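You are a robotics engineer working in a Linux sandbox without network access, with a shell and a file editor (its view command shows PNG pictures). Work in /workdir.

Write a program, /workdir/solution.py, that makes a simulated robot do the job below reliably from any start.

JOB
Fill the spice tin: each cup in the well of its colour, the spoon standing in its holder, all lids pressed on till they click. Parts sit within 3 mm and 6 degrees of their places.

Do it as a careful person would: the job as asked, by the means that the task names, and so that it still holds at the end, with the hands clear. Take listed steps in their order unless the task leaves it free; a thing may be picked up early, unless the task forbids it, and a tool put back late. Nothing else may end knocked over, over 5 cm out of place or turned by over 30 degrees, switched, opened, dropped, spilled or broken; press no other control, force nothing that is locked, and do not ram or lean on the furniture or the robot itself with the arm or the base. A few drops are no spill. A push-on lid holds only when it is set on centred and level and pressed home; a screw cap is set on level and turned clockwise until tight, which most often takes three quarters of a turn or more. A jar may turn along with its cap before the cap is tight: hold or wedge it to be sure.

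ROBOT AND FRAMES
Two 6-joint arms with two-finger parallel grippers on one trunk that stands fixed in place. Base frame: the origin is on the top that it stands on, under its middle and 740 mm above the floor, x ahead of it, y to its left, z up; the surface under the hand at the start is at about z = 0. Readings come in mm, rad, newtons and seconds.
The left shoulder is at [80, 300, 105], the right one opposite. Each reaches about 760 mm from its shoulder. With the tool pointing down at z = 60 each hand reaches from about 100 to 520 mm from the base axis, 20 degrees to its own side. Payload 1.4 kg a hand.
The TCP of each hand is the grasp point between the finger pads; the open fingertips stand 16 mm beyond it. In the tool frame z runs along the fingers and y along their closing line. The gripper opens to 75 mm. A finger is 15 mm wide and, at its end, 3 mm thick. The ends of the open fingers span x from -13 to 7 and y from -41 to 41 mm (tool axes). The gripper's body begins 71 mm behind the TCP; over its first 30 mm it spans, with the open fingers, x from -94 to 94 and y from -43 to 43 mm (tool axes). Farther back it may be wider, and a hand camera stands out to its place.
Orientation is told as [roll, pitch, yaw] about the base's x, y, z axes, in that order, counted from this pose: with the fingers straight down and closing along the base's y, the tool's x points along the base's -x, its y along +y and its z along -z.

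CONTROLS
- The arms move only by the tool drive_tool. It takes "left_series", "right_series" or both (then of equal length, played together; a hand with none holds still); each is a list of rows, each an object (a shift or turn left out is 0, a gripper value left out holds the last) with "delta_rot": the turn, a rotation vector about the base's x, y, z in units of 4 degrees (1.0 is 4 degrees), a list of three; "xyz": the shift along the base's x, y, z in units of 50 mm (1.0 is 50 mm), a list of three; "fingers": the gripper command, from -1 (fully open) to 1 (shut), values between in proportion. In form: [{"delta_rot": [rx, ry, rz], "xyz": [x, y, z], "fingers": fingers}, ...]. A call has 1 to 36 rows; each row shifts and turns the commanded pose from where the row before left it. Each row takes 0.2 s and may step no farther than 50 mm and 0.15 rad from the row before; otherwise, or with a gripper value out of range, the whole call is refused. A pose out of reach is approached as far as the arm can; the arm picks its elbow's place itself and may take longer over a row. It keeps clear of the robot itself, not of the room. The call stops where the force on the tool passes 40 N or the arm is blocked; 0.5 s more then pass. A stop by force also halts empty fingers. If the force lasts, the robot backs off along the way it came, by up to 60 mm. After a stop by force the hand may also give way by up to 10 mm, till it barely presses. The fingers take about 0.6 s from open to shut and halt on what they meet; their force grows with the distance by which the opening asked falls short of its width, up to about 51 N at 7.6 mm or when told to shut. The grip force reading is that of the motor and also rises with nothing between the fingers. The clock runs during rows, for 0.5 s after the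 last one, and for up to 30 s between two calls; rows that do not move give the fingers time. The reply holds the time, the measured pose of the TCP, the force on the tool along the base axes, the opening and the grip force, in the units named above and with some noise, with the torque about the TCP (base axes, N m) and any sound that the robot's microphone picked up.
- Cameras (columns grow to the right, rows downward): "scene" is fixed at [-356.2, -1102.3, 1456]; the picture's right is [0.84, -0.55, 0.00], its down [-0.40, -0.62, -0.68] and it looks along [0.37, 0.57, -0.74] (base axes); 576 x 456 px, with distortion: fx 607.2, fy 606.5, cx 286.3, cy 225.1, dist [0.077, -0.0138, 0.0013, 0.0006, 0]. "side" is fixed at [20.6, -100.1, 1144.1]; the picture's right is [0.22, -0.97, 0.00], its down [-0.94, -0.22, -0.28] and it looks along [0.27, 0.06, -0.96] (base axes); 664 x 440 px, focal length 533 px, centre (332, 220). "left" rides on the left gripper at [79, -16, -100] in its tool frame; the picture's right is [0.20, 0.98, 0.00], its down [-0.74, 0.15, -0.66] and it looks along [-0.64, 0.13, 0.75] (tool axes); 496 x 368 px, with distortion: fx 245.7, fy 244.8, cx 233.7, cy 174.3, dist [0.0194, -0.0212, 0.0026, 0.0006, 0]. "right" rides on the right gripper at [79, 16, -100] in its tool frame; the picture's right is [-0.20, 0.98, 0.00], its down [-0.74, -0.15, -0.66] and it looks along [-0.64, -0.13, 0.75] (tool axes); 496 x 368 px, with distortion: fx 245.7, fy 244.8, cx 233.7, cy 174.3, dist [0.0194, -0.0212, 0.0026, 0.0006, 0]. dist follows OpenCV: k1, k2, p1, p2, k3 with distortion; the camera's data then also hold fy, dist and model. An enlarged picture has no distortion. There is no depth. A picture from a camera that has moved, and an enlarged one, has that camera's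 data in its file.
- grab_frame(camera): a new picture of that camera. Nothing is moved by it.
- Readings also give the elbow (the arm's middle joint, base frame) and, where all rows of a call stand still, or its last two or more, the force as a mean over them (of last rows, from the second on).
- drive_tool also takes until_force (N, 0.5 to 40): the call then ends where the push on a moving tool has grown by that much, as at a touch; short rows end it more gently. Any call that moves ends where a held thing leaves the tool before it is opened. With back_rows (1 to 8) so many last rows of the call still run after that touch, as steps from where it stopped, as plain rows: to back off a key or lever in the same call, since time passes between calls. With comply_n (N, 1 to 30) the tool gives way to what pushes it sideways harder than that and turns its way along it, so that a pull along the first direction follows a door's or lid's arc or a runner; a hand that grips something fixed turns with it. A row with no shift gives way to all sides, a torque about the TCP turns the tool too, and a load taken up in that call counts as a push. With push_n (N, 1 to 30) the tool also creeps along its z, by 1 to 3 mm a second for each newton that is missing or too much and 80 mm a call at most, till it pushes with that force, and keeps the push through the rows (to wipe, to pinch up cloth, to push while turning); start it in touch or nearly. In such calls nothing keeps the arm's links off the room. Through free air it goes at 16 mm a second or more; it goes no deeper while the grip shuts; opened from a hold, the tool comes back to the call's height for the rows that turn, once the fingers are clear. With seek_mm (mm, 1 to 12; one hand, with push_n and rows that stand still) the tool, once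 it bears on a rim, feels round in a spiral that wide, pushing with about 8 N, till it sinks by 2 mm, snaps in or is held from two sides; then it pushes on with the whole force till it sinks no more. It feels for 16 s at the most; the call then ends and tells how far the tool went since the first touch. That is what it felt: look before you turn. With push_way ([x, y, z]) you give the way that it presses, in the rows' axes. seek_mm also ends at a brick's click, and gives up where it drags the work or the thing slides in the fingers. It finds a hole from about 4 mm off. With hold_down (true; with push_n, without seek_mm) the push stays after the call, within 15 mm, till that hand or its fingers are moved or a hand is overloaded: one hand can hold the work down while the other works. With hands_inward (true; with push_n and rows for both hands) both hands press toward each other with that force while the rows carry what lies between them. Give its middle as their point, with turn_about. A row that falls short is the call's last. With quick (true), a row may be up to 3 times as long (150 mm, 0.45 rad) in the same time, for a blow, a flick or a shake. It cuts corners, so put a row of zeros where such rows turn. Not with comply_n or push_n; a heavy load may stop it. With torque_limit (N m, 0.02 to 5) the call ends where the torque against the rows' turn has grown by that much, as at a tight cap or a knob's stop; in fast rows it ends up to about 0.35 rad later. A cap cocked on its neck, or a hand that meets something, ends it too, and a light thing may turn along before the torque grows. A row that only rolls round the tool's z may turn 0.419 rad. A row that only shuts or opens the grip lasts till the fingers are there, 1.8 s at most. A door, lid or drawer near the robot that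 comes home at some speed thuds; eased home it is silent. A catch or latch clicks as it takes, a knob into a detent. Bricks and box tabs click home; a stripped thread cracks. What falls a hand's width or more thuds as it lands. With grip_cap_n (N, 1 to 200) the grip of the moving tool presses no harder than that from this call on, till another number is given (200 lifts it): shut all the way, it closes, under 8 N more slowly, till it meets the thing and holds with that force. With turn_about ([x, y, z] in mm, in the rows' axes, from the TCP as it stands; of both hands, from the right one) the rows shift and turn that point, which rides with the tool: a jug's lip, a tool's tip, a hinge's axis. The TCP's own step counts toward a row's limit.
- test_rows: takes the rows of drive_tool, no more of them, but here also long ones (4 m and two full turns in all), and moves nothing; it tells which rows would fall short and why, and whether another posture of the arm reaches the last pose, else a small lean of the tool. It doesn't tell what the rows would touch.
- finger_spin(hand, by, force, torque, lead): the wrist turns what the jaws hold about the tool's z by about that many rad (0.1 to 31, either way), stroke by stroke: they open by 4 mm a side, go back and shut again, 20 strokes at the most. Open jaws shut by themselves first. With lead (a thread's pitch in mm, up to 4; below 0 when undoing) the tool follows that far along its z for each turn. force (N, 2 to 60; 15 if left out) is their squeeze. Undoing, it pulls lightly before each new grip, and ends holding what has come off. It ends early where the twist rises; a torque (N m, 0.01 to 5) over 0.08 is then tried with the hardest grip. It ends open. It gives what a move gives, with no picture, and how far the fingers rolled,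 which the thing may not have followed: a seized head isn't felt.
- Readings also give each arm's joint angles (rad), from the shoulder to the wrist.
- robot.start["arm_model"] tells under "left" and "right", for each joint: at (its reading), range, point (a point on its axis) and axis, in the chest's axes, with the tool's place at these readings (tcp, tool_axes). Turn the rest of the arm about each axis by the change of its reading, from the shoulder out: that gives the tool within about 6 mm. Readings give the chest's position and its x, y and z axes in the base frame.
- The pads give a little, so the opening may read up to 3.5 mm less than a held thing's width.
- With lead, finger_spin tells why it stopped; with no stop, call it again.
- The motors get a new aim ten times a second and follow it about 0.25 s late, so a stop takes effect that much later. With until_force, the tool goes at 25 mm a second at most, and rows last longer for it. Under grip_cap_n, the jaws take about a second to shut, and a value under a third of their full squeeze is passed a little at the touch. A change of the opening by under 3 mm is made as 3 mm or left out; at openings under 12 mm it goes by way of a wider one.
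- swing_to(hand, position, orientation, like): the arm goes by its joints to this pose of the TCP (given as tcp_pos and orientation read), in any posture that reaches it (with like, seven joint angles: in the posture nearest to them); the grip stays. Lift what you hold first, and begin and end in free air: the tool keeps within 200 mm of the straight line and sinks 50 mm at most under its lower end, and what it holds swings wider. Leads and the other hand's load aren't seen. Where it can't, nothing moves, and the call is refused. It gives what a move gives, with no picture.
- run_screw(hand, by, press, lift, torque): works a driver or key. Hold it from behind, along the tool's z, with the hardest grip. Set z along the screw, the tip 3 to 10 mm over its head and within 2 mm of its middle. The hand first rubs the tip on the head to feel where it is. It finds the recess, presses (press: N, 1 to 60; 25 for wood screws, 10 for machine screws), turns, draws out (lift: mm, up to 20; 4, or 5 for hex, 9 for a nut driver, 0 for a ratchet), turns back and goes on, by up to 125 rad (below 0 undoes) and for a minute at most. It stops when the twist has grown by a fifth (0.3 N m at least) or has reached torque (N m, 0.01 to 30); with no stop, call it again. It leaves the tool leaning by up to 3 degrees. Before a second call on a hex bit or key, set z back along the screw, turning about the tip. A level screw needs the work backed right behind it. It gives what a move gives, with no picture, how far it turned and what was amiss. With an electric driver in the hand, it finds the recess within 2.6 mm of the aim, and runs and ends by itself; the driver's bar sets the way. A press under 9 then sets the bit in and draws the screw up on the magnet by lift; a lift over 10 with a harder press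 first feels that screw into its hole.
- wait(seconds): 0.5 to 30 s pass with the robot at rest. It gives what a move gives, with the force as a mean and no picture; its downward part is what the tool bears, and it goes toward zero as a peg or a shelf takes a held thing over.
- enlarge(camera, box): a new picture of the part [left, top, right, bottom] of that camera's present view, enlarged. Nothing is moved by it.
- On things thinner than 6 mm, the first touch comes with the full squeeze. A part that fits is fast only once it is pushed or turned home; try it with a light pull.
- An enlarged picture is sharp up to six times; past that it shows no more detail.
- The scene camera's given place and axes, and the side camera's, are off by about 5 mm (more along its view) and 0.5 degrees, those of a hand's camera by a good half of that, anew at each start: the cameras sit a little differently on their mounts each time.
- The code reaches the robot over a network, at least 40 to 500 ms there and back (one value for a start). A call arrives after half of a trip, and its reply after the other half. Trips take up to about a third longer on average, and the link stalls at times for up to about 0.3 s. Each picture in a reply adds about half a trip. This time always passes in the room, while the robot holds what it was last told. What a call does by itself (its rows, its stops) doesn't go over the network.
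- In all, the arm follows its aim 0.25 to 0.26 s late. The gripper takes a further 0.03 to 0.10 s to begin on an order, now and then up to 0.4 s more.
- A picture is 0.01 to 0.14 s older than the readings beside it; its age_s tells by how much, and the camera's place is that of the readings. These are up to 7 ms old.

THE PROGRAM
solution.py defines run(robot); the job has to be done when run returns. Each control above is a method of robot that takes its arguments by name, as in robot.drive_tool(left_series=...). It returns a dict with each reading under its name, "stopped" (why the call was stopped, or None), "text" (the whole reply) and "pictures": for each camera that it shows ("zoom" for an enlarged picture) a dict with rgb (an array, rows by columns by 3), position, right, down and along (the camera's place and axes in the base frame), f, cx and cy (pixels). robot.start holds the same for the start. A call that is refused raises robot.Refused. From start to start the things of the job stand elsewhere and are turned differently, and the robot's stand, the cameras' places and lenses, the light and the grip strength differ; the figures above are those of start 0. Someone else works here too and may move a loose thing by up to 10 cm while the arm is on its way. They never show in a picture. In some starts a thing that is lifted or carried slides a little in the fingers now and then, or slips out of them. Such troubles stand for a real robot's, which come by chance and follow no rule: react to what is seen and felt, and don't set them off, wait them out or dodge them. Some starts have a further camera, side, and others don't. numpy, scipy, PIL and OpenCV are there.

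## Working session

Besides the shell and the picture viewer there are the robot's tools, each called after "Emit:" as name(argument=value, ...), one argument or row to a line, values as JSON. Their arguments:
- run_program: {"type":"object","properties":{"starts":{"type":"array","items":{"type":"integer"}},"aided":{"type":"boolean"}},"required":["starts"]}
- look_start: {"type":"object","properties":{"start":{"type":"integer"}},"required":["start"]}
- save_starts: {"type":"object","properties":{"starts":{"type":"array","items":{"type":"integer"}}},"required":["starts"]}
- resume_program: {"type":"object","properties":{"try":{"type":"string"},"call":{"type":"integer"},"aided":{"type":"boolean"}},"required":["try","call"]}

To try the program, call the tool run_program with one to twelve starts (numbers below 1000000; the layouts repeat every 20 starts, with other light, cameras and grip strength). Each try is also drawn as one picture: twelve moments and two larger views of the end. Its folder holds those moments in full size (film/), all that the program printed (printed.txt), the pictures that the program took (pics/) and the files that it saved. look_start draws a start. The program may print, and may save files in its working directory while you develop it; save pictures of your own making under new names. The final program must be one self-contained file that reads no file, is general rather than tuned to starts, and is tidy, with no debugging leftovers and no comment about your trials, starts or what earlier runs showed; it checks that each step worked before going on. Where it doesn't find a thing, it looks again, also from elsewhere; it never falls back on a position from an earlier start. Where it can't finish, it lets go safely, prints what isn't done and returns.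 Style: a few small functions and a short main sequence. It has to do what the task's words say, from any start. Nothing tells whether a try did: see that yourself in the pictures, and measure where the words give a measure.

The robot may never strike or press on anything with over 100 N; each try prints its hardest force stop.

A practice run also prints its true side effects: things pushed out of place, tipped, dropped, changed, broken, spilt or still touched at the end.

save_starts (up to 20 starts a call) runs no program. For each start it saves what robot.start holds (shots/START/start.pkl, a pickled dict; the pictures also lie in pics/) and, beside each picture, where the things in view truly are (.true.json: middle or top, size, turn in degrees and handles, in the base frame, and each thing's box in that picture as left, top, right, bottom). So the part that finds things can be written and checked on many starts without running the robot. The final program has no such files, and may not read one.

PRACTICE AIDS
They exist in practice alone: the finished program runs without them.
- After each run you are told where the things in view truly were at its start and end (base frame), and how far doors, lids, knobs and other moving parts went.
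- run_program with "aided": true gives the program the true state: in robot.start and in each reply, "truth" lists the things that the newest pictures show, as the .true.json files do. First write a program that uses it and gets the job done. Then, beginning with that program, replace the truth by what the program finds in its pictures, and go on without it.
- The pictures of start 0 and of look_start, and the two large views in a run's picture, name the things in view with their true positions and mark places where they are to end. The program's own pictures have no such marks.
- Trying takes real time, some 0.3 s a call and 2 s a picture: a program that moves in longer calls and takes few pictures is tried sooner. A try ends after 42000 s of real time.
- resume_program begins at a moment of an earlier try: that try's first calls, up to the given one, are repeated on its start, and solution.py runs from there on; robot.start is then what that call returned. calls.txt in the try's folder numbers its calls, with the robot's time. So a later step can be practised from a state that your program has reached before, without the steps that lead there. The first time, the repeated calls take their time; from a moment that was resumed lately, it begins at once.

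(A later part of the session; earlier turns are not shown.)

View /workdir/runs/037_start119/film.png

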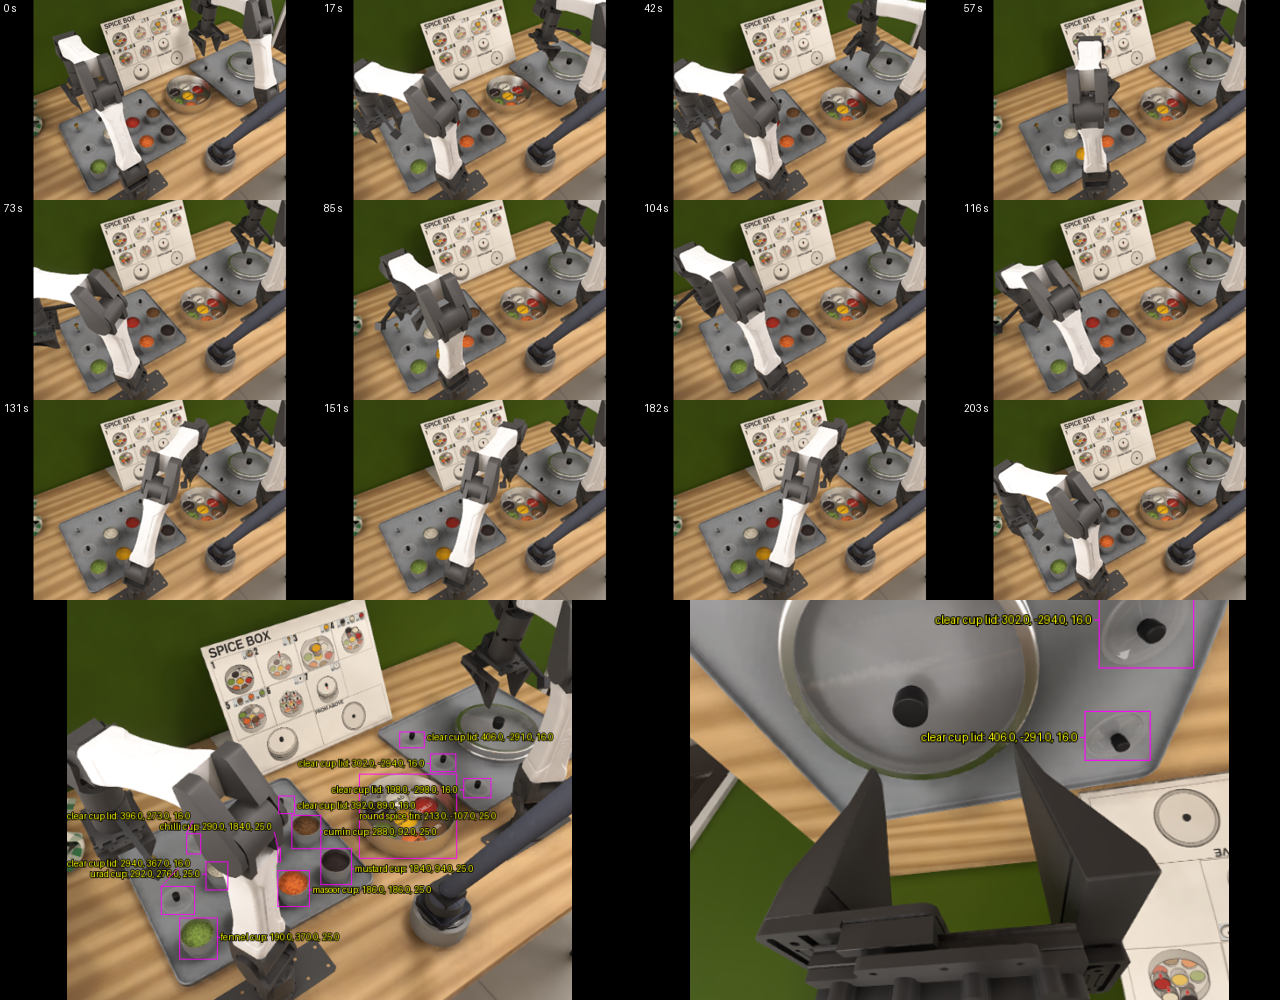

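```bash
cd /workdir; cat src/g_handle.py src/h_job.py src/m_main.py
```

```text
# ---------------------------------------------------------------- planning a grasp

LEANS = ((10, 15, 20), (25,), (30,), (35,))      # of the fingers; the first are preferred
ANY_LEAN = sum(LEANS, ()) + (5,)
# How near the robot lets the left TCP come to its base, by the turn of the hand from pointing away from it.
NEAREST = (-45, -30, -15, 0, 15, 30, 45, 70), (128, 165, 182, 182, 150, 102, 116, 136)
# A thing's way from start to goal: the yaw that it asks for, if any, the fingers' lean, the pinch point in the
# tool frame, and the tool's axes at both ends.
Grasp = collections.namedtuple("Grasp", "arm start goal yaw lean pad take leave")


def hand_points(arm, opening):
    """Points on the outside of the fingers, the palm and the camera, in the tool frame."""
    z = np.array([16.5, 12, 8, 4, 0, -5, -11, -20, -30, -40])
    far, thick = -5.7 - 0.8 * (16 - z), np.interp(-z, -FINGER[3:, 2], FINGER[3:, 1])
    finger = np.vstack([np.c_[7.3 + part * (far - 7.3), thick * share, z]
                        for part, share in ((0, 0), (0, 1), (0.5, 1), (1, 0.7))])
    corners = np.array(list(itertools.product((-1, 0, 1), repeat=3)))
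    camera = [79, -16 if arm.side == "left" else 16, -100] + 14 * corners
    return np.vstack(both_fingers(finger, opening) + [camera, [0, 0, -80] + corners * [40, 45, 15]])


def room_to_robot(scene, arm, tcp, axes, lean):
    """How far the TCP stays outside the zones that the robot keeps clear round itself."""
    turn = wrap(yaw_of(axes) - bearing(tcp - arm.chain.base))
    nearest = np.interp(turn if arm is scene.left else -turn, *NEAREST) * (0.9 + lean / 100)
    return min(apart(tcp, arm.chain.base) - nearest, apart(tcp, scene.other(arm).chain.base) - 150)


def best_axes(scene, arm, thing, foot, lean, pad, opening, enough, yaw=None):
    """The reachable way to hold the thing at `foot` that leaves the hand most room, and that room.

    The fingers lean away from the arm's base or across that way; given `yaw`, roughly toward that."""
    if apart(foot, arm.chain.base) > 450 + 5 * lean:
        return None, -np.inf
    pinch, hand, options = foot + UP * thing.grip.height, hand_points(arm, opening) - pad, []
    near = [each for each in scene.things
            if each is not thing and apart(each.pose()[0], foot) < 170 + each.shape.radius]
    pressing = 45 * (foot[2] > 30)          # to press on a lid, the hand is told to go nearer to the base
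    for turn in range(-90, 91, 6) if yaw is None else range(-36, 37, 6):
        axes = tool_axes(turn + (bearing(foot - arm.chain.base) if yaw is None else yaw), lean)
        points = pinch + hand @ axes.T
        room = min([each.gap(points) for each in near]
                   + [points[:, 2].min() + 10, np.linalg.norm(points[:, :2], axis=1).min() - 80, enough,
                      room_to_robot(scene, arm, pinch - axes @ pad, axes, lean) - pressing])
        options.append((room - abs(turn) / 50, room, axes))
    for _, room, axes in sorted(options, key=lambda option: -option[0])[:20]:
        tcp = pinch - axes @ pad
        if all(arm.reaches(tcp + UP * rise, axes) for rise in (thing.grip.carry + 8 - foot[2], 0)):
            return axes, room
    return None, -np.inf


def plan_grasp(scene, arm, thing, start, goal, leans, yaw=None):
    """How the arm can take the thing at `start` and set it down at `goal`; None if it cannot."""
    pads, plans = thing.grip.pads, []
    for lean, (x, z) in itertools.product(leans, pads):
        pad = np.array([x, 0, z])
        leave, room = best_axes(scene, arm, thing, goal, lean, pad, thing.grip.width + 5, 6)
        take, space = best_axes(scene, arm, thing, start, lean, pad, open_for(thing), 12, yaw)
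        score = min(room, space / 2) - abs(lean - leans[0]) / 6 - pads.index((x, z)) / 3
        if room > 0.5 and space > (0.5 if thing.parent else 3):
            plans.append((score, Grasp(arm, start, goal, yaw, lean, pad, take, leave)))
            if score > 4:
                break
    return max(plans, key=lambda plan: plan[0], default=(0, None))[1]


def open_for(thing):
    """How wide the fingers open round it. Between the cups in the tin there is little room."""
    return min(thing.grip.width + (6 if thing.shape is CUP and isinstance(thing.parent, Thing) else 26), FULL_OPEN)


def room_at(scene, thing, place):
    """How far the thing would be from all others, if it stood there."""
    return min(apart(place, each.place) - each.shape.radius - thing.shape.radius
               for each in scene.loose() if each is not thing)


def free_spots(scene, thing):
    return [np.array(spot) for spot in scene.spots if room_at(scene, thing, spot) > 8]


# ---------------------------------------------------------------- handling

def park(scene, arm):
    place = np.array([300.0, 420.0 if arm is scene.left else -450.0, 140.0])
    if np.linalg.norm(arm.place - place) > 30:
        arm.swing(place, tool_axes(0, 10))


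def make_way(scene, arm):
    park(scene, scene.other(arm))


def expect(scene, arm, thing):
    """Look closely, and make sure that the thing is there and is what it seemed to be."""
    name = thing.name
    if thing not in scene.look(arm, thing):
        if thing in scene.things:
            scene.forget(thing)
        raise Trouble(f"the {name} is not to be seen")
    if thing.name != name:
        raise Trouble(f"what seemed to be {name} is {thing.name}")


def holds(arm, thing):
    return -4 < arm.width - thing.grip.width < 3


def pinch_place(thing, grasp):
    """Where the TCP is when it pinches the thing."""
    return thing.pose()[0] + UP * thing.grip.height - grasp.take @ grasp.pad


def headroom(thing):
    """How far over its pinch the hand hovers."""
    return thing.grip.carry - thing.pose()[0][2]


def hover(scene, thing, grasp):
    """Come over the thing, look, and plan the grasp anew, till the plan stays the same."""
    arm, leans = grasp.arm, (grasp.lean, grasp.lean + 5, grasp.lean + 10)
    make_way(scene, arm)
    for _ in range(4):
        arm.swing(pinch_place(thing, grasp) + UP * headroom(thing), grasp.take, opening=open_for(thing))
        expect(scene, arm, thing)
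        was, grasp = grasp, plan_grasp(scene, arm, thing, thing.pose()[0], grasp.goal, leans, grasp.yaw)
        if grasp is None:
            break
        note("hover", thing.name, grasp.start - was.start, grasp.lean, arm.shift)
        if apart(grasp.start, was.start) < 15 and np.linalg.norm(rotvec(grasp.take @ was.take.T)) < 0.25:
            return grasp
    raise Trouble(f"the {thing.name} is not where the {arm.side} hand can take it")


def straddle(scene, thing, grasp):
    """Bring the open fingers down on both sides of the thing."""
    arm = grasp.arm

    def miss():
        return (arm.place - pinch_place(thing, grasp)) @ turned(yaw_of(arm.axes))

    for _ in range(5):
        arm.land(pinch_place(thing, grasp) + UP * 18, grasp.take, headroom(thing) - 28)
        expect(scene, arm, thing)
        note("over", thing.name, miss(), arm.shift[2])
        if apart(thing.pose()[0], grasp.start) > 20:
            raise Trouble(f"the {thing.name} is not where it was")
        if (np.abs(miss()[:2]) < [1.8, 2.5]).all():
            break
    arm.lift(-miss()[2])
    note("down", miss())
    if np.linalg.norm(miss()) > 3.5:
        arm.settle(pinch_place(thing, grasp), grasp.take, headroom(thing) - 10, 1.5)
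    if miss()[2] > 4:
        raise Trouble(f"the fingers do not come down round the {thing.name}")


def pick(scene, thing, grasp):
    arm, grasp = grasp.arm, hover(scene, thing, grasp)
    straddle(scene, thing, grasp)
    arm.grip(0, grip_cap_n=30 if thing.shape is CUP else 200)
    if not holds(arm, thing):
        arm.grip(open_for(thing))
        raise Trouble(f"the fingers missed the {thing.name}")
    hold(thing, grasp)
    scene.look(arm, thing)
    note("gripped", arm.width, thing.parent.place - grasp.pad, np.degrees(rotvec(thing.parent.axes)))
    arm.lift(headroom(thing))
    check_hold(scene, arm)
    note("lifted", thing.parent.place - grasp.pad, np.degrees(rotvec(thing.parent.axes)))


def hold(thing, grasp):
    """From now on the thing rides between the arm's fingers."""
    arm = grasp.arm
    pinch = Body(arm.local(thing.world(UP * thing.grip.height)), parent=arm)
    thing.attach(pinch)
    pinch.place[1] = 0
    pinch.axes = rot(np.cross(thing.axes[:, 2], thing.axes[:, 2] * [1, 0, 1]))
    if isinstance(thing, Spoon):         # the pinch turns its bowl flat to the pads
        thing.shape, thing.axes = SPOON, thing.axes @ turned(wrap(yaw_of(arm.axes) + 90 - yaw_of(thing.pose()[1]), 180))
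    arm.held, arm.grasp, arm.clicked = thing, grasp, False


def check_hold(scene, arm, target=None):
    """Look, and make sure that the held thing is still held, and that its target shows."""
    seen = scene.look(arm, target and arm.held)
    if arm.held not in seen or not holds(arm, arm.held):
        raise Trouble(f"the {arm.held.name} is no longer held properly")
    if target and target not in seen:
        scene.forget(target)
        raise Trouble(f"the {target.name} is not where it was")


def holding_pose(arm, foot, axes):
    """The tool pose, close to `axes`, in which the held thing stands upright on `foot`."""
    place, own = arm.held.pose()
    axes = rot(np.cross(axes @ arm.axes.T @ own[:, 2], UP)) @ axes
    return foot - axes @ arm.local(place), axes


def carry(arm, goal, axes):
    arm.swing(*holding_pose(arm, at_height(goal, arm.held.grip.carry + 3), axes))


def let_go(arm, parent, opening):
    arm.grip(opening)
    arm.held.attach(parent)
    arm.held = None


def rise_clear(scene, arm):
    """Raise the hand above all that stands about."""
    top = max([60] + [thing.pose()[0][2] + thing.shape.height for thing in scene.packed()])
    lacking = top + 19 - arm.world(hand_points(arm, arm.width))[:, 2].min()
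    if lacking > 3:
        arm.lift(lacking)


def set_down(scene, arm, foot, axes):
    """Stand the held thing on a tray or on the table, at about `foot`."""
    thing = arm.held
    carry(arm, foot, axes)
    scene.look(arm)
    places = [foot + [x, y, 0] for x, y in itertools.product(range(-12, 13, 3), repeat=2)]
    foot = max(places, key=lambda place: min(room_at(scene, thing, place), 14) - apart(place, foot) / 10)
    if room_at(scene, thing, foot) < 4:
        raise Trouble(f"there is no room for the {thing.name}")
    arm.land(*holding_pose(arm, foot - 3 * UP, axes), thing.grip.carry - foot[2])
    let_go(arm, None, open_for(thing))
    thing.place, thing.axes = at_height(thing.place, foot[2]), turned(yaw_of(thing.axes))
    rise_clear(scene, arm)
    expect(scene, arm, thing)


def put_away(scene, arm):
    """Stand the held thing where it came from, or on the nearest free spot."""
    thing, grasp = arm.held, arm.grasp
    make_way(scene, arm)
    spots = free_spots(scene, thing) + [grasp.start] * (room_at(scene, thing, grasp.start) > 4)
    for spot in sorted(spots, key=lambda spot: apart(spot, grasp.start)):
        axes, room = best_axes(scene, arm, thing, spot, grasp.lean, grasp.pad, open_for(thing), 12, yaw_of(grasp.take))
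        if room > 3:
            return set_down(scene, arm, spot, axes)
    raise Trouble(f"there is nowhere to stand the {thing.name}")


def carry_over(scene, arm, goal):
    carry(arm, goal, arm.grasp.leave)
    check_hold(scene, arm, scene.tin)
    note("top", arm.held.pose()[0] - goal, np.degrees(arm.held.pose()[1][:2, 2]))


def insert(arm, base, seat, depth, within, look):
    """Lower the held thing on to its seat, a place in the frame of `base` that lies `depth` below its mouth."""
    def miss():
        return arm.held.pose()[0] - base.world(seat)

    for attempt in range(8):
        above = base.world(seat) + UP * (depth + 6)
        arm.settle(*holding_pose(arm, above, arm.grasp.leave), arm.held.grip.carry - above[2], 0.7 * within)
        note("settled", miss())
        look()
        note("mouth", miss(), np.degrees(arm.held.pose()[1][:2, 2]), true(None, arm.held))
        if np.hypot(*miss()[:2]) < within * (1 + attempt / 6):
            arm.lift(-miss()[2] - 4)
            look()
            note("sunk", miss(), np.degrees(arm.held.pose()[1][:2, 2]), arm.force, true(None, arm.held))
            if miss()[2] < 0.6 * depth and np.hypot(*miss()[:2]) < 3:
                return
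        if arm.clicked:
            return
    raise Trouble(f"the {arm.held.name} does not go in")


# ---------------------------------------------------------------- finding things

SWEEP = [(250, -270, -70), (290, -130, -70), (310, 40, -70), (330, -40, 70), (310, 150, 70), (260, 320, 70)]


def lookouts(arm, shift=(0, 0)):
    """Poses from which the arm's camera overlooks its side of the table."""
    places = [(np.array([x + shift[0], arm.chain.base[1] + y + shift[1], 135]), yaw) for x, y, yaw in SWEEP]
    return [(place, tool_axes(yaw, 8)) for place, yaw in places
            if place[1] < 480 and arm.reaches(place, tool_axes(yaw, 8))]


def survey(scene):
    """Sweep each camera over the table: once to see how it sits on its hand, and back to see what is where."""
    for arm in (scene.right, scene.left):
        make_way(scene, arm)
        stations, views = lookouts(arm), []
        for place, axes in stations[1:]:
            arm.swing(place, axes)
            views.append(scene.frame(arm))
        balance(arm, views)
        calibrate(arm, views)
        for place, axes in stations[::-1]:
            arm.swing(place, axes)
            scene.look(arm)
            scene.spots |= {spot for spot in Plan(scene.frame(arm), 0).bare_table() if 170 < spot[0] < 450}
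        note("mount", arm.mount, np.degrees(rotvec(arm.skew)), arm.shift)
    on_tray = [thing.place for thing in scene.loose() if thing.place[1] > find(scene, "tin").place[1] + 100]
    scene.spots |= {tuple(((a + b) / 2).round()) for a, b in itertools.combinations_with_replacement(on_tray, 2)}
    note("survey", len(scene.things), [thing.name for thing in scene.things if thing.proof < 1])


def search(scene, name):
    """Look from place after place, beginning near where such a thing was last seen."""
    stations = [(arm, *pose) for arm in (scene.right, scene.left) if not arm.held
                for shift in ((0, 0), (-70, 65), (30, -60)) for pose in lookouts(arm, shift)]
    last = scene.last_seen.get(name, scene.right.place)
    for arm, place, axes in sorted(stations, key=lambda station: apart(station[1], last)):
        if arm.reaches(place, axes):
            make_way(scene, arm)
            arm.swing(place, axes, opening=FULL_OPEN)
            scene.look(arm)
            note("search", name, place)
            if scene.known(name):
                return
    raise Trouble(f"the {name} is not to be found")


def find(scene, name):
    """A loose thing of that name, well seen and near the right arm. If none is known, the cameras search for one."""
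    if not scene.known(name):
        search(scene, name)
    return min(scene.known(name),
               key=lambda thing: apart(thing.place, scene.right.chain.base) - 300 * min(thing.proof, 1.5))


def relay(scene, thing, goal, leans):
    """If it helps, move the thing to a free spot from which the right hand can take it to its goal."""
    def awkward(spot):
        right, left = apart(spot, scene.right.chain.base), apart(spot, scene.left.chain.base)
        return max(right, left - 60) + 2 * max(240 - right, 0) - 3 * min(room_at(scene, thing, spot), 30)

    for spot in sorted(free_spots(scene, thing), key=awkward)[:5]:
        for arm in (scene.left, scene.right) if plan_grasp(scene, scene.right, thing, spot, goal, leans) else ():
            grasp = plan_grasp(scene, arm, thing, thing.place, spot, ANY_LEAN)
            if grasp:
                note("relay", thing.name, thing.place, spot, grasp.lean, arm.side)
                pick(scene, thing, grasp)
                set_down(scene, arm, spot, arm.grasp.leave)
                return True
    return False


def astray(scene, name):
    """The thing of that name that an earlier try has left in the tin, if there is one."""
    return next((thing for thing in scene.packed(name) if not thing.seated), None)


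def fetch(scene, name, goal):
    """Pick a thing up with the right hand, in such a way that it can be set down at `goal`."""
    thing = astray(scene, name) or find(scene, name)
    for leans in LEANS:
        grasp = plan_grasp(scene, scene.right, thing, thing.pose()[0], goal, leans)
        if grasp is None and thing.parent is None and relay(scene, thing, goal, leans):
            grasp = plan_grasp(scene, scene.right, thing, thing.place, goal, ANY_LEAN)
        if grasp:
            note("fetch", name, thing.pose()[0], grasp.lean)
            pick(scene, thing, grasp)
            return thing
    raise Trouble(f"there is no way to move the {name}")


# ---------------------------------------------------------------- the steps

def sits_right(thing, seat):
    """Whether a thing that has just been seen is upright at its seat, a place in its parent's frame."""
    off, tilt = thing.place - seat, np.degrees(np.hypot(*thing.axes[:2, 2]))
    note("seated", thing.name, off, tilt, true(None, thing))
    if np.hypot(*off[:2]) < 3.5 and off[2] < 3.5 and tilt < 6:
        thing.place, thing.axes, thing.seated = at_height(thing.place, seat[2]), turned(yaw_of(thing.axes)), True
    return thing.seated


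def check_seat(scene, arm, thing, seat):
    rise_clear(scene, arm)
    if thing not in scene.look(arm, thing) or not sits_right(thing, seat):
        raise Trouble(f"the {thing.name} does not sit right")


def review(scene, name, base, seat):
    """Look from elsewhere at a thing that an earlier try has left in the tin, and return it."""
    thing = astray(scene, name)
    if thing:
        thing.attach(base)
        thing.place, thing.axes = at_height(thing.place, min(thing.place[2], seat[2] + 3)), turned(yaw_of(thing.axes))
        make_way(scene, scene.right)
        overlook(scene, scene.right, thing, thing.pose()[0], 50)
    return thing


def sits_after_all(scene, name, seat):
    thing = review(scene, name, find(scene, "tin"), seat)
    return thing is not None and sits_right(thing, seat)


def overlook(scene, arm, thing, point, least, yaw=None):
    """Look at a thing from at least so far before and above a point of it, toward `yaw` or away from the base."""
    yaw = bearing(point - arm.chain.base) if yaw is None else yaw
    for distance in range(least, 340, 10):
        tcp = at_height(point - distance * heading(yaw), np.clip(distance + 10, 145, 190))
        if arm.reaches(tcp, tool_axes(yaw, 33)):
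            break
    arm.swing(tcp, tool_axes(yaw, 33))
    expect(scene, arm, thing)


def line_up(scene, arm, view):
    """Correct the hand's place by where its camera shows the holder and the rim just behind it."""
    points, ways = open_edges(view, scene.tin, scene.things)
    close = np.linalg.norm(points - scene.tin.world(HOLDER), axis=1) < 32
    arm.adjust(-seek(view, points[close], ways[close], 14))


def tip_shows_wrongly(spoon, tin, brass):
    """Whether there is brass where the holder ought to hide the spoon's tip."""
    tip, mouth = spoon.world(UP), tin.world(HOLDER)
    inside = apart(tip, mouth) < 4 and tip[2] < mouth[2] - 5.5
    return inside and sample(brass.lab, brass.pixels(tip)[None, None]).max() > 60


def watch(scene, arm, helper):
    """See the held spoon's handle and the holder from two sides, since one camera cannot tell depth finely enough."""
    spoon, tin, views = arm.held, scene.tin, [scene.frame(arm), scene.frame(helper)]
    points = np.vstack([spoon.corners(4), tin.world(HOLDER + 12 * heading(np.arange(0, 360, 30)) - 10 * UP)])
    near, far = ((scene.close_up(view, points) + [view])[0] for view in views)
    brass = brass_only(near), brass_only(far)
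    support = fit([views[1], far], [tin], {tin: ([0, 0, 1], [1, 1, 0])}, scene.things)
    pinch, handle = spoon.parent, Thing("handle", HANDLE, np.zeros(3), parent=spoon)
    for _ in range(2):
        line_up(scene, arm, near)
        was, sight = pinch.place, unit(pinch.place - near.place)
        support.update(fit(brass, [handle], {pinch: ([3] * 3, [10] * 3)}, [tin], (8, 6, 5, 4, 3, 3, 2, 2, 1, 1, 0.5)))
        deeper = sight * (sight @ (pinch.place - was))        # an error of the arm rather than of the grip
        pinch.place = pinch.place - deeper
        arm.adjust(arm.axes @ deeper)
    note("watch", np.array(list(support.values())) * 100, arm.shift, [bool(tip_shows_wrongly(spoon, tin, view)) for view in brass])
    if min(support.values()) < 0.5 or not holds(arm, spoon):
        raise Trouble("the spoon is not seen at its holder")
    if any(tip_shows_wrongly(spoon, tin, view) for view in brass):
        raise Trouble("the spoon's tip is not where it seemed to be")


def plan_spoon(scene, spoon, goal):
    """No hand can take the spoon over from the other, so one has to lean far enough to reach both ends."""
    for lean, (arm, yaw) in itertools.product(range(15, 70, 5), ((scene.left, -90), (scene.right, 90))):
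        grasp = plan_grasp(scene, arm, spoon, spoon.pose()[0], goal, (lean,), yaw + yaw_of(spoon.pose()[1]))
        if grasp:
            return grasp
    raise Trouble("there is no way to move the spoon")


def fetch_spoon(scene):
    """Pick the spoon up, unless a hand holds it already; return the arm that has it."""
    for arm in (scene.left, scene.right):
        if arm.held:
            return arm
    spoon = astray(scene, "spoon") or find(scene, "spoon")
    grasp = plan_spoon(scene, spoon, find(scene, "tin").world(HOLDER - 10 * UP))
    make_way(scene, grasp.arm)
    overlook(scene, grasp.arm, spoon, spoon.pose()[0], 50)
    pick(scene, spoon, grasp)
    return grasp.arm


def stand_spoon(scene):
    """One hand sets the handle into the mouth of the holder and lets it slide home; the other one watches."""
    seat = at_height(HOLDER, 12)
    if sits_after_all(scene, "spoon", seat):
        return
    arm = fetch_spoon(scene)
    spoon, grasp, helper, tin = arm.held, arm.grasp, scene.other(arm), find(scene, "tin")
    make_way(scene, arm)
    overlook(scene, arm, tin, tin.world(HOLDER), 170)
    mouth = tin.world(HOLDER)
    carry(arm, mouth, grasp.leave)
    overlook(scene, helper, tin, mouth, 170, yaw_of(grasp.leave) + (72 if helper is scene.right else -66))
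    arm.adjust(tin.world(HOLDER) - mouth)           # both hands now count from the same mouth
    scene.last_look.pop(arm)
    arm.land(*holding_pose(arm, at_height(tin.world(HOLDER), 58), grasp.leave), spoon.grip.carry - 58)
    watch(scene, arm, helper)
    short = 0.7 * heading(yaw_of(grasp.leave) - yaw_of(tin.axes))       # a tip that meets the rim slides outward
    insert(arm, tin, HOLDER - 6 * UP - short, 5, 0.9, lambda: watch(scene, arm, helper))
    let_go(arm, tin, 15)
    spoon.place = seat
    rise_clear(scene, arm)
    check_seat(scene, helper, spoon, seat)
    park(scene, helper)


def seat_cup(scene, name):
    arm, tin, seat = scene.right, find(scene, "tin"), WELLS[name] + UP * 4
    if sits_after_all(scene, name, seat):
        return
    cup = fetch(scene, name, tin.world(seat))
    carry_over(scene, arm, tin.world(seat))
    insert(arm, tin, seat, 7.7, 1.3, lambda: check_hold(scene, arm, tin))
    let_go(arm, tin, 61)
    check_seat(scene, arm, cup, seat)


def press_on(scene, name, base, seat, depth):
    """Set a lid on, let go of its knob, and press beside the knob till it clicks."""
    arm, tin, lid = scene.right, find(scene, "tin"), astray(scene, name)
    if not (lid and arm.clicked):
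        review(scene, name, base, seat)
        lid = fetch(scene, name, base.world(seat))
        carry_over(scene, arm, base.world(seat))
        insert(arm, base, seat + UP, depth, 1.0, lambda: check_hold(scene, arm, tin))
        let_go(arm, base, lid.grip.width + 6)
        arm.lift(-6)
        arm.press((10, 16, 22, 28, 33))
        rise_clear(scene, arm)
    if not arm.clicked:
        raise Trouble(f"the {name} did not click")
    lid.parent, lid.place, lid.axes, lid.seated = base, seat, np.eye(3), True


def close_cup(scene, name):
    press_on(scene, "lid", scene.packed(name)[0], UP * 37, 4)


def close_tin(scene):
    press_on(scene, "big lid", scene.tin, UP * 41, 8)


# ---------------------------------------------------------------- the job

def recover(scene, arm, keep_spoon):
    """After a trouble: note what has slipped out, raise the hand, and stand down what it still holds."""
    thing = arm.held
    if thing and (arm.clicked or not holds(arm, thing)):
        over_tin = scene.tin and apart(thing.pose()[0], scene.tin.place) < TIN.radius
        let_go(arm, scene.tin if over_tin else None, thing.grip.width + 5)
        if not over_tin:
            scene.forget(thing)
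    rise_clear(scene, arm)
    if arm.held:
        arm.lift(max(headroom(thing), 0))
        if not (keep_spoon and thing.name == "spoon"):
            put_away(scene, arm)
    elif thing:
        scene.look(arm)


def attempt(label, action, *arguments):
    """Tell whether the action came off."""
    try:
        action(*arguments)
        return True
    except Trouble as trouble:
        report(f"Trouble with {label}: {trouble}")
        return False


def persist(scene, label, step, *arguments):
    """Do a step, trying again after troubles; tell whether it got done."""
    for tries_left in range(5, -1, -1):
        if attempt(label, step, scene, *arguments):
            note("DONE", label)
            return True
        for arm in (scene.left, scene.right):
            if not any(attempt("recovering", recover, scene, arm, tries_left > 0) for _ in range(3)):
                return False
    return False


def park_both(scene):
    park(scene, scene.left)
    park(scene, scene.right)


def job_steps():
    return ([("the survey", survey), ("the spoon", stand_spoon)]
            + [(f"the {name} cup", seat_cup, name) for name in WELLS]
            + [(f"the lid of the {name} cup", close_cup, name) for name in WELLS]
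            + [("the big lid", close_tin)])


def run(robot):
    scene, steps = Scene(robot), job_steps()
    while steps and persist(scene, *steps[0]):
        steps.pop(0)
    persist(scene, "parking", park_both)
    print("Not done: " + ", ".join(step[0] for step in steps) if steps else "The tin is filled and closed.")
```

```bash
cd /workdir && cat src/a_base.py src/b_arm.py src/c_things.py
```

```text
"""Fill the spice tin: the spoon, the seven cups, their lids, and last the big lid."""
import collections
import copy
import itertools

import cv2
import numpy as np
from scipy.ndimage import gaussian_filter1d
from scipy.spatial.transform import Rotation

# Lengths are in mm and angles in degrees, except for joint angles and rotation vectors.
UP = np.array([0.0, 0.0, 1.0])
DOWN = np.diag([-1.0, 1.0, -1.0])          # tool axes with the fingers straight down


class Trouble(Exception):
    """A step did not work out."""


# ---------------------------------------------------------------- geometry

def rot(vector):
    return cv2.Rodrigues(np.asarray(vector, float))[0]


def rotvec(matrix):
    return Rotation.from_matrix(matrix).as_rotvec()


def unit(vectors):
    return vectors / (np.linalg.norm(vectors, axis=-1, keepdims=True) + 1e-9)


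def heading(degrees):
    angle = np.radians(degrees)
    return np.stack([np.cos(angle), np.sin(angle), 0 * angle], -1)


def bearing(vector):
    return np.degrees(np.arctan2(vector[1], vector[0]))


def wrap(degrees, period=360.0):
    return (degrees + period / 2) % period - period / 2


def apart(a, b):
    return float(np.hypot(a[0] - b[0], a[1] - b[1]))


def at_height(point, z):
    return np.array([point[0], point[1], z], float)


def turned(yaw):
    return rot(UP * np.radians(yaw))


def yaw_of(axes):
    return bearing(axes[:, 1]) - 90


def tool_axes(yaw, lean):
    """Tool axes: the fingers lean toward `yaw` and close level across it."""
    return turned(yaw) @ rot([0, -np.radians(lean), 0]) @ DOWN


class Body:
    """Something with a pose, which is kept in the frame of its parent."""

    def __init__(self, place, axes=np.eye(3), parent=None):
        self.place, self.axes, self.parent = np.array(place, float), axes, parent

    def pose(self):
        if self.parent is None:
            return self.place, self.axes
        place, axes = self.parent.pose()
        return place + axes @ self.place, axes @ self.axes

    def world(self, points):
        place, axes = self.pose()
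        return place + points @ axes.T

    def local(self, points):
        place, axes = self.pose()
        return (points - place) @ axes

    def attach(self, parent):
        """Ride on another parent, or on none, from now on."""
        self.place, self.axes = self.pose()
        self.parent = parent
        if parent is not None:
            self.place, self.axes = parent.local(self.place), parent.pose()[1].T @ self.axes

    def rides_on(self, other):
        return self is other or (self.parent is not None and self.parent.rides_on(other))


# ---------------------------------------------------------------- the arms

JOINTS = [0, 1, 3, 4, 5, 6]                       # the readings that belong to real joints
PLAY = np.array([7, 18, 18, 13, 11, 11]) / 1000   # rad by which friction holds each joint back
STIFFNESS = np.array([80, 80, 80, 10, 10, 10]) * 1000     # N mm for each rad that a joint lags
FULL_OPEN = 75.0
LEAST_BEND = 0.7                                  # reading of the elbow; the arm is straight at about 0.25


class Chain:
    """Kinematics of one arm."""

    def __init__(self, model, chest):
        self.rest = np.array(model["at"])[JOINTS]
        self.limits = np.array(model["range"])[JOINTS]
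        self.points = np.array(model["point"])[JOINTS] + chest
        self.axes = unit(np.array(model["axis"])[JOINTS])
        self.tcp = np.array(model["tcp"]) + chest
        self.tool = Rotation.from_matrix(np.array(model["tool_axes"]).T).as_matrix()
        self.base = self.points[0]

    def forward(self, q):
        """TCP, tool axes and Jacobian (with 200 mm to a rad of turn)."""
        turn, shift, points, axes = np.eye(3), np.zeros(3), [], []
        for point, axis, angle in zip(self.points, self.axes, q - self.rest):
            points.append(turn @ point + shift)
            axes.append(turn @ axis)
            turn = turn @ rot(axis * angle)
            shift = points[-1] - turn @ point
        tcp, axes = turn @ self.tcp + shift, np.array(axes)
        return tcp, turn @ self.tool, np.vstack([np.cross(axes, tcp - points).T, 200 * axes.T])

    def nearest(self, tcp, axes, q=None, margin=0.0):
        """The joint angles that come nearest to a pose, and whether they reach it."""
        if q is None:
            q = self.rest.copy()
            q[0] = self.axes[0, 2] * np.radians(bearing(tcp - self.base))
        for _ in range(30):
            here, now, jacobian = self.forward(q)
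            error = np.r_[tcp - here, 200 * rotvec(axes @ now.T)]
            if np.linalg.norm(error) < 0.02:
                return q, True
            step = np.linalg.solve(jacobian.T @ jacobian + 4 * np.eye(6), jacobian.T @ error)
            q = np.clip(q + step / max(1, 2 * np.abs(step).max()),
                        self.limits[:, 0] + margin, self.limits[:, 1] - margin)
        return q, False


class Arm(Body):
    """One arm. Its pose is that of the TCP: the readings, corrected by what its camera has seen."""

    def __init__(self, robot, side):
        super().__init__(np.zeros(3))
        self.robot, self.side = robot, side
        self.chain = Chain(robot.start["arm_model"][side], np.array(robot.start["chest position"]))
        self.skew, self.shift = np.eye(3), np.zeros(3)   # true pose against the readings
        self.mount = np.zeros(3)                         # true place of the camera against the given one
        self.gain = np.ones(3, np.float32)               # white balance of the camera
        self.slack = np.zeros(6)                         # command minus joint angle
        self.way, self.lead = np.ones(6), PLAY           # how the joints ran in the last landing
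        self.yaw_doubt = 0.05 ** 2                       # variance of the skew about z
        self.tilt_sums = np.eye(8, 9) / 4                # normal equations for the skew about x and y
        self.looked = np.full(6, np.inf)                 # the joint angles at its last look
        self.held, self.grasp = None, None               # what it holds, and how
        self.clicked = False                             # whether a lid has clicked since it last took something
        self.read(robot.start)

    def read(self, reply):
        self.read_tcp = np.array(reply[self.side + "_tcp_pos"])
        self.read_axes = Rotation.from_euler("xyz", reply[self.side + "_orientation"]).as_matrix() @ DOWN
        self.place, self.axes = self.read_tcp + self.shift, self.skew @ self.read_axes
        self.width = reply[self.side + "_grip_width"]
        self.force = np.array(reply[self.side + "_contact_force"])
        coarse = np.array(reply[self.side + "_joint angles"])[JOINTS]
        here, _, jacobian = self.chain.forward(coarse)
        self.q = coarse + np.linalg.pinv(jacobian[:3]) @ (self.read_tcp - here)

    def moved(self):
        return np.abs(self.q - self.looked).max()

    def tilt_rows(self):
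        """How a lean of the arm's base and an offset of each joint would tilt the hand about x and y."""
        return np.c_[np.eye(2), self.chain.forward(self.q)[2][3:5] / 200]

    def foresee(self):
        """Far from the posture of the last look, expect the height as read and the tilt that all looks suggest."""
        usual = self.tilt_rows() @ np.linalg.solve(self.tilt_sums[:, :8], self.tilt_sums[:, 8])
        part = 1 - np.exp(-2 * self.moved())
        self.axes = rot(part * np.r_[usual - rotvec(self.skew)[:2], 0]) @ self.axes
        self.place = self.place - part * self.shift * UP

    def learn(self, weight):
        """Keep what a fit has changed in the pose as the correction of the readings."""
        self.skew, self.shift = self.axes @ self.read_axes.T, self.place - self.read_tcp
        if self.moved() > 0.15:
            self.tilt_sums += weight * self.tilt_rows().T @ np.c_[self.tilt_rows(), rotvec(self.skew)[:2]]
        self.looked = self.q

    def adjust(self, shift):
        """Take the hand to be elsewhere than was thought."""
        self.place, self.shift = self.place + shift, self.shift + shift

    def nearest(self, tcp, axes, near=None, margin=0.0):
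        return self.chain.nearest(tcp - self.shift, self.skew.T @ axes, near, margin)

    def reaches(self, tcp, axes):
        """Whether the pose can be had clear of the joints' limits, and with the elbow bent enough to steer finely."""
        q, reached = self.nearest(tcp, axes, margin=0.07)
        return reached and q[2] > LEAST_BEND

    def solve(self, tcp, axes, near=None):
        q, reached = self.nearest(tcp, axes, near)
        if not reached:
            raise Trouble(f"the {self.side} hand cannot reach {np.round(tcp)}")
        return q

    def drive(self, commands, opening=None, rest=0, **options):
        """Play joint commands as rows, and keep track of the slack in each joint."""
        command = self.q + self.slack
        last, rows = self.chain.forward(command), []
        for command in commands:
            pose = self.chain.forward(command)
            shift, turn = pose[0] - last[0], rotvec(pose[1] @ last[1].T)
            parts = int(max(np.linalg.norm(shift) / 48, np.linalg.norm(turn) / 0.145)) + 1
            rows += [{"xyz": list(shift / 50 / parts), "delta_rot": list(np.degrees(turn) / 4 / parts)}] * parts
            last = pose
        rows += [{"xyz": [0, 0, 0]}] * rest
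        if opening is not None:
            rows = [dict(row, fingers=float(np.clip(1 - 2 * opening / FULL_OPEN, -1, 1))) for row in rows]
        for first in range(0, len(rows), 36):
            try:
                reply = self.robot.drive_tool(**{self.side + "_series": rows[first:first + 36]}, **options)
            except self.robot.Refused as refusal:
                raise Trouble(str(refusal)) from refusal
            self.read(reply)
            self.clicked |= "snap" in str(reply.get("heard"))
            if reply["stopped"]:
                self.slack = np.zeros(6)
                raise Trouble(reply["stopped"])
        self.slack = command - self.q
        if "out of reach" in reply["text"]:          # the command has stayed where the arm could get to
            self.slack = np.clip(self.slack, -PLAY, PLAY)

    def follow(self, path, **options):
        """Go through joint postures, leading each joint by its friction."""
        commands, last, lead, before = [], self.q, self.slack.copy(), self.q
        for q in path:
            moves = np.abs(q - last) > 0.001
            lead = np.where(moves, np.sign(q - last) * PLAY, lead)
            last = np.where(moves, q, last)
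            commands.append(last + lead)
        self.drive(commands, rest=2, **options)
        slid = (np.abs(self.q - before) > 0.01) & (np.abs(self.q - path[-1]) < 0.05)
        self.slack += np.where(slid, 0.3 * (lead - self.slack), 0)

    def swing(self, tcp, axes, **options):
        """Move to a pose in free air, on a straight line as far as the arm's reach allows."""
        goal, path, ends = self.solve(tcp, axes), [self.q], []
        for place, own in ((self.place, self.axes), (tcp, axes)):
            ends.append((wrap(yaw_of(own) - bearing(place - self.chain.base)), turned(-yaw_of(own)) @ own))
        (twist, lean), (last_twist, last_lean) = ends
        count = int(max(np.linalg.norm(tcp - self.place) / 30, np.abs(goal - self.q).max() / 0.1)) + 2
        for step in range(1, count):
            part = step / count
            place = self.place + part * (tcp - self.place)
            yaw = bearing(place - self.chain.base) + twist + part * (last_twist - twist)
            q, reached = self.nearest(place, turned(yaw) @ rot(part * rotvec(last_lean @ lean.T)) @ lean, path[-1])
            path.append(q if reached else path[-1] + (goal - path[-1]) / (count - step + 1))
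        self.follow(path[1:] + [goal], **options)

    def plumb_line(self, tcp, axes, heights):
        """The postures at these heights over a pose, and which joints have a way to run between them."""
        path = np.array([self.nearest(tcp + UP * height, axes, self.q)[0] for height in heights])
        return path, np.abs(path[-1] - path[0]) > 0.0004 * min(abs(heights[-1] - heights[0]), 30)

    def lift(self, height, **options):
        """Go straight up, or down. Joints with hardly any way are left alone, as they would jump."""
        path, runs = self.plumb_line(self.place, self.axes, np.linspace(0, height, int(abs(height) / 9) + 2))
        way = np.sign(path[-1] - path[0])
        lead = np.where(self.slack * way > 0, way * np.minimum(self.slack * way, 1.5 * PLAY), way * PLAY)
        self.drive([np.where(runs, q + lead, self.q + self.slack) for q in path[1:]], rest=1, **options)

    def land(self, tcp, axes, rise):
        """Come straight down on a pose from `rise` above it. Up there, joints with hardly any way take a run-up."""
        goal = self.solve(tcp, axes, self.q)
        path, runs = self.plumb_line(tcp, axes, np.linspace(rise, 0, int(rise / 9) + 2))
        way = np.where(runs, np.sign(goal - path[0]), 1)
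        lead = np.where(way == self.way, self.lead, way * PLAY)
        stays, now = ~runs & (np.abs(goal - self.q) < 0.0012), self.q + self.slack
        if tcp[2] + rise > self.place[2] + 5:
            self.lift(tcp[2] + rise - self.place[2])
        top = np.where(runs, path[0] - way * PLAY, now)
        run_up = [goal - PLAY - 0.03] * 2 + [goal + lead - back for back in (0.02, 0.01, 0, 0)]
        self.drive([np.where(runs | stays, top, q) for q in run_up]
                   + [np.where(stays, now, np.where(runs, q, goal) + lead) for q in path], rest=1)
        if np.linalg.norm(self.place - tcp) > 25:
            raise Trouble(f"the {self.side} hand does not get to {np.round(tcp)}")
        self.way, self.lead = way, lead + 0.4 * np.where(stays, 0, self.slack - lead)

    def settle(self, tcp, axes, rise, within):
        """Land again and again, till the readings show the TCP close to its goal."""
        for attempt in range(5):
            self.land(tcp, axes, rise)
            if apart(self.place, tcp) < within * (1 + attempt / 4) and abs(self.place[2] - tcp[2]) < 2.5:
                return

    def press(self, forces):
        """Press straight down, harder and harder, till something clicks."""
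        before = self.q + self.slack
        give = -self.chain.forward(self.q)[2][2] / STIFFNESS
        for force in forces:
            self.drive([before + give * (force - 3), before + give * force], rest=2)
            note("press", force, self.force, self.place)
            if self.clicked:
                break
        self.drive([before + give * force / 2, before])

    def grip(self, opening, **options):
        self.drive([], opening=opening, rest=4, **options)


# ---------------------------------------------------------------- the things

# A shape has its origin in the middle of its foot. Rings are round edges: (x, y, z, radius, side), where side
# is 0 for all round, 1 for the near side alone and -1 for the far side. Tubes are its bulk: (x, y, bottom, top,
# inner radius, outer radius). Posts are tubes whose sides show.
Shape = collections.namedtuple("Shape", "rings tubes posts radius height grip")
# The height and the width at which a thing is pinched, the points (x, z in the tool frame) that may pinch it, and
# the height at which its foot travels: above all that it passes over, even as the arm sags.
Grip = collections.namedtuple("Grip", "height width pads carry")
TRAY = 4.0
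WELLS = {"turmeric": np.zeros(3), "urad": 61.3 * heading(-30), "mustard": 61.3 * heading(30),
         "chilli": 61.3 * heading(-90), "cumin": 61.3 * heading(-150), "fennel": 61.3 * heading(90),
         "masoor": 61.3 * heading(150)}          # in the order of the instruction sheet
HOLDER = np.array([82.2, 0.0, 29.3])              # the mouth of the spoon's holder
TIN = Shape([(x, y, 11.7, 25.7, 0) for x, y, _ in WELLS.values()]
            + [(0, 0, 50, 96, 0), (0, 0, 50, 95, 0), (82.2, 0, 28.6, 3.25, 0), (82.2, 0, 29, 5.5, -1)],
            [(0, 0, 0, 50, 95, 96)], [(82.2, 0, 12, 28.5, 0, 5.8)], 96, 50, None)
CUP = Shape([(0, 0, 42, 28, 0), (0, 0, 42, 26.5, 0)], [(0, 0, 0, 42, 0, 28)], [], 28, 42,
            Grip(38.5, 56, [(-1, 10), (-3.5, 10), (-5.5, 10), (1.5, 10)], 78))
LID = Shape([(0, 0, 6, 29, 0), (0, 0, 3.6, 25.3, 0), (0, 0, 6.8, 4.6, 1), (0, 0, 23.5, 5.65, -1)], [],
            [(0, 0, 11, 22.5, 0, 6)], 29, 24, Grip(17, 12, [(1, 10)], 80))
BIG_LID = Shape([(0, 0, 30.4, 85.2, 0), (0, 0, 28, 95.3, -1), (0, 0, 12.3, 96.2, 1), (0, 0, 9.5, 98.2, 1),
                 (0, 0, 31.4, 11.1, 1), (0, 0, 51.5, 12.2, -1)], [(0, 0, 0, 28, 88, 95.3)],
                [(0, 0, 35, 50.5, 0, 12.6)], 100, 52, Grip(43, 25, [(1, 10)], 98))
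SPOON = Shape([(0, 0, 0, 2.5, 1)], [(0, 0, 36, 51, 0, 2)], [(0, 0, 0, 32, 0, 2.5)], 8, 53, Grip(43, 6, [(-2, 7)], 72))
HANDLE = SPOON._replace(rings=[(0, 0, 0, 2, 1)], tubes=[], posts=[(0, 0, 0.6, 25, 0, 2.5)])
SPOON_IN_STAND = SPOON._replace(rings=[(0, 0, 0, 6.8, 1), (0, 0, 15.9, 3.76, 0), (0, 0, 15.9, 6.8, -1)],
                                posts=[(0, 0, 0, 15.5, 0, 6.8), (0, 0, 16, 32, 0, 2.5)])
BOWL, BOWL_SIZE = np.array([-2.1, 0, 42.9]), np.array([4.7, 7.5, 10.1])    # half an ellipsoid, hollow toward -x
FINGER = np.array([[-39.4, 1, -26.1], [-5.7, 0, 15.9], [6.7, 0, 16], [7.2, 2.7, 17.1], [7.3, 7.7, -11],
                   [7.3, 19.6, -39.4]])           # outline from the camera's side; y counts from the pad


def both_fingers(points, opening):
    return [(points + [0, opening / 2, 0]) * [1, side, 1] for side in (1, -1)]


def stroke(start, end, count):
    """Points along a straight edge, and its direction at each."""
    parts = (np.arange(count)[:, None] + 0.7) / (count + 0.4)
    return start + parts * (end - start), np.tile(unit(end - start), (count, 1))


class Thing(Body):
    def __init__(self, name, shape, place, axes=np.eye(3), parent=None, light=0.0):
        super().__init__(place, axes, parent)
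        self.name, self.shape, self.grip = name, shape, shape and shape.grip
        self.light = light       # of a cup: its brightness in the view that gave it its name
        self.proof = 0.0         # how much of it has matched, summed over all views
        self.seated = False      # whether it has been seen to sit right in the tin

    def corners(self, margin):
        """Points all round its foot and its top."""
        circle = (self.shape.radius + margin) * heading(np.arange(0, 360, 30))
        return self.world(np.vstack([circle, circle + UP * self.shape.height]))

    def overlaps(self, other):
        """Whether the two stand where both cannot."""
        mine, theirs = self.pose()[0], other.pose()[0]
        return abs(mine[2] - theirs[2]) < 20 and apart(mine, theirs) < self.shape.radius + other.shape.radius - 12

    def gap(self, points):
        """How near the points come to it, or to the room under it."""
        points, gaps = self.local(points), []
        for x, y, _, top, inner, outer in self.shape.tubes + self.shape.posts:
            reach = np.linalg.norm(points[:, :2] - [x, y], axis=1)
            aside, above = np.maximum(inner - reach, reach - outer), points[:, 2] - top
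            gaps.append(np.where((aside > 0) & (above > 0), np.hypot(aside, above), np.maximum(aside, above)).min())
        return min(gaps)

    def edges(self, eye):
        """Points and directions of the edges that may show from `eye`; all in the thing's frame."""
        found = []
        for x, y, z, radius, side in self.shape.rings:
            angles = np.linspace(-180, 180, int(12 * np.sqrt(radius)), endpoint=False)
            angles = angles[side * heading(angles)[:, 0] >= 0.45 * abs(side)] + bearing(eye - [x, y, 0])
            found.append(([x, y, z] + radius * heading(angles), heading(angles + 90)))
        for x, y, bottom, top, _, radius in self.shape.posts:
            for side in radius * heading(bearing(eye - [x, y, 0]) + np.array([-90, 90])):
                found.append(stroke(side + [x, y, bottom], side + [x, y, top], int((top - bottom) / 2) + 1))
        return [np.vstack(part) for part in zip(*found)]

    def hides(self, points, eye, margin):
        """Which points it hides from `eye`, if it were thicker by `margin`."""
        points, eye = self.local(points), self.local(eye)
        hidden, rays = np.zeros(len(points), bool), eye - points
        for x, y, bottom, top, inner, outer in self.shape.tubes + self.shape.posts:
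            ends = (np.array([[bottom - margin], [top + margin]]) - points[:, 2]) / (rays[:, 2] + 1e-6)
            first, last = np.sort(np.clip(ends, 0, 1), axis=0)
            start, way = points[:, :2] - [x, y], rays[:, :2]
            closest = np.clip(-(start * way).sum(1) / (way * way).sum(1), first, last)
            reach = np.linalg.norm(start + np.array([closest, first, last])[..., None] * way, axis=2)
            hidden |= (last > first) & (reach[0] < outer + margin) & (reach.max(0) > inner + margin)
        return hidden


class Spoon(Thing):
    def edges(self, eye):
        """Those of its handle, the rim of its bowl, and the outline of the bowl's back."""
        found, circle = [super().edges(eye)], heading(np.arange(0, 360, 12))[:, :2]
        for facing in (np.array([1, 0, 0]), unit((eye - BOWL) / BOWL_SIZE)):
            across = unit(np.cross(facing, UP))
            points = circle @ [across, np.cross(across, facing)]
            points = points[(points[:, 0] >= 0) & (points[:, 2] > -0.9)]
            found.append((BOWL + points * BOWL_SIZE, unit(np.cross(facing, points) * BOWL_SIZE)))
        return [np.vstack(part) for part in zip(*found)]


class Fingers(Thing):
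    def __init__(self, arm):
        super().__init__("fingers", None, np.zeros(3), parent=arm)

    def edges(self, eye):
        found = [stroke(start, end, count) for outline in both_fingers(FINGER, self.parent.width)
                 for start, end, count in zip(outline, outline[1:], (12, 3, 2, 8, 10))]
        return [np.vstack(part) for part in zip(*found)]
```

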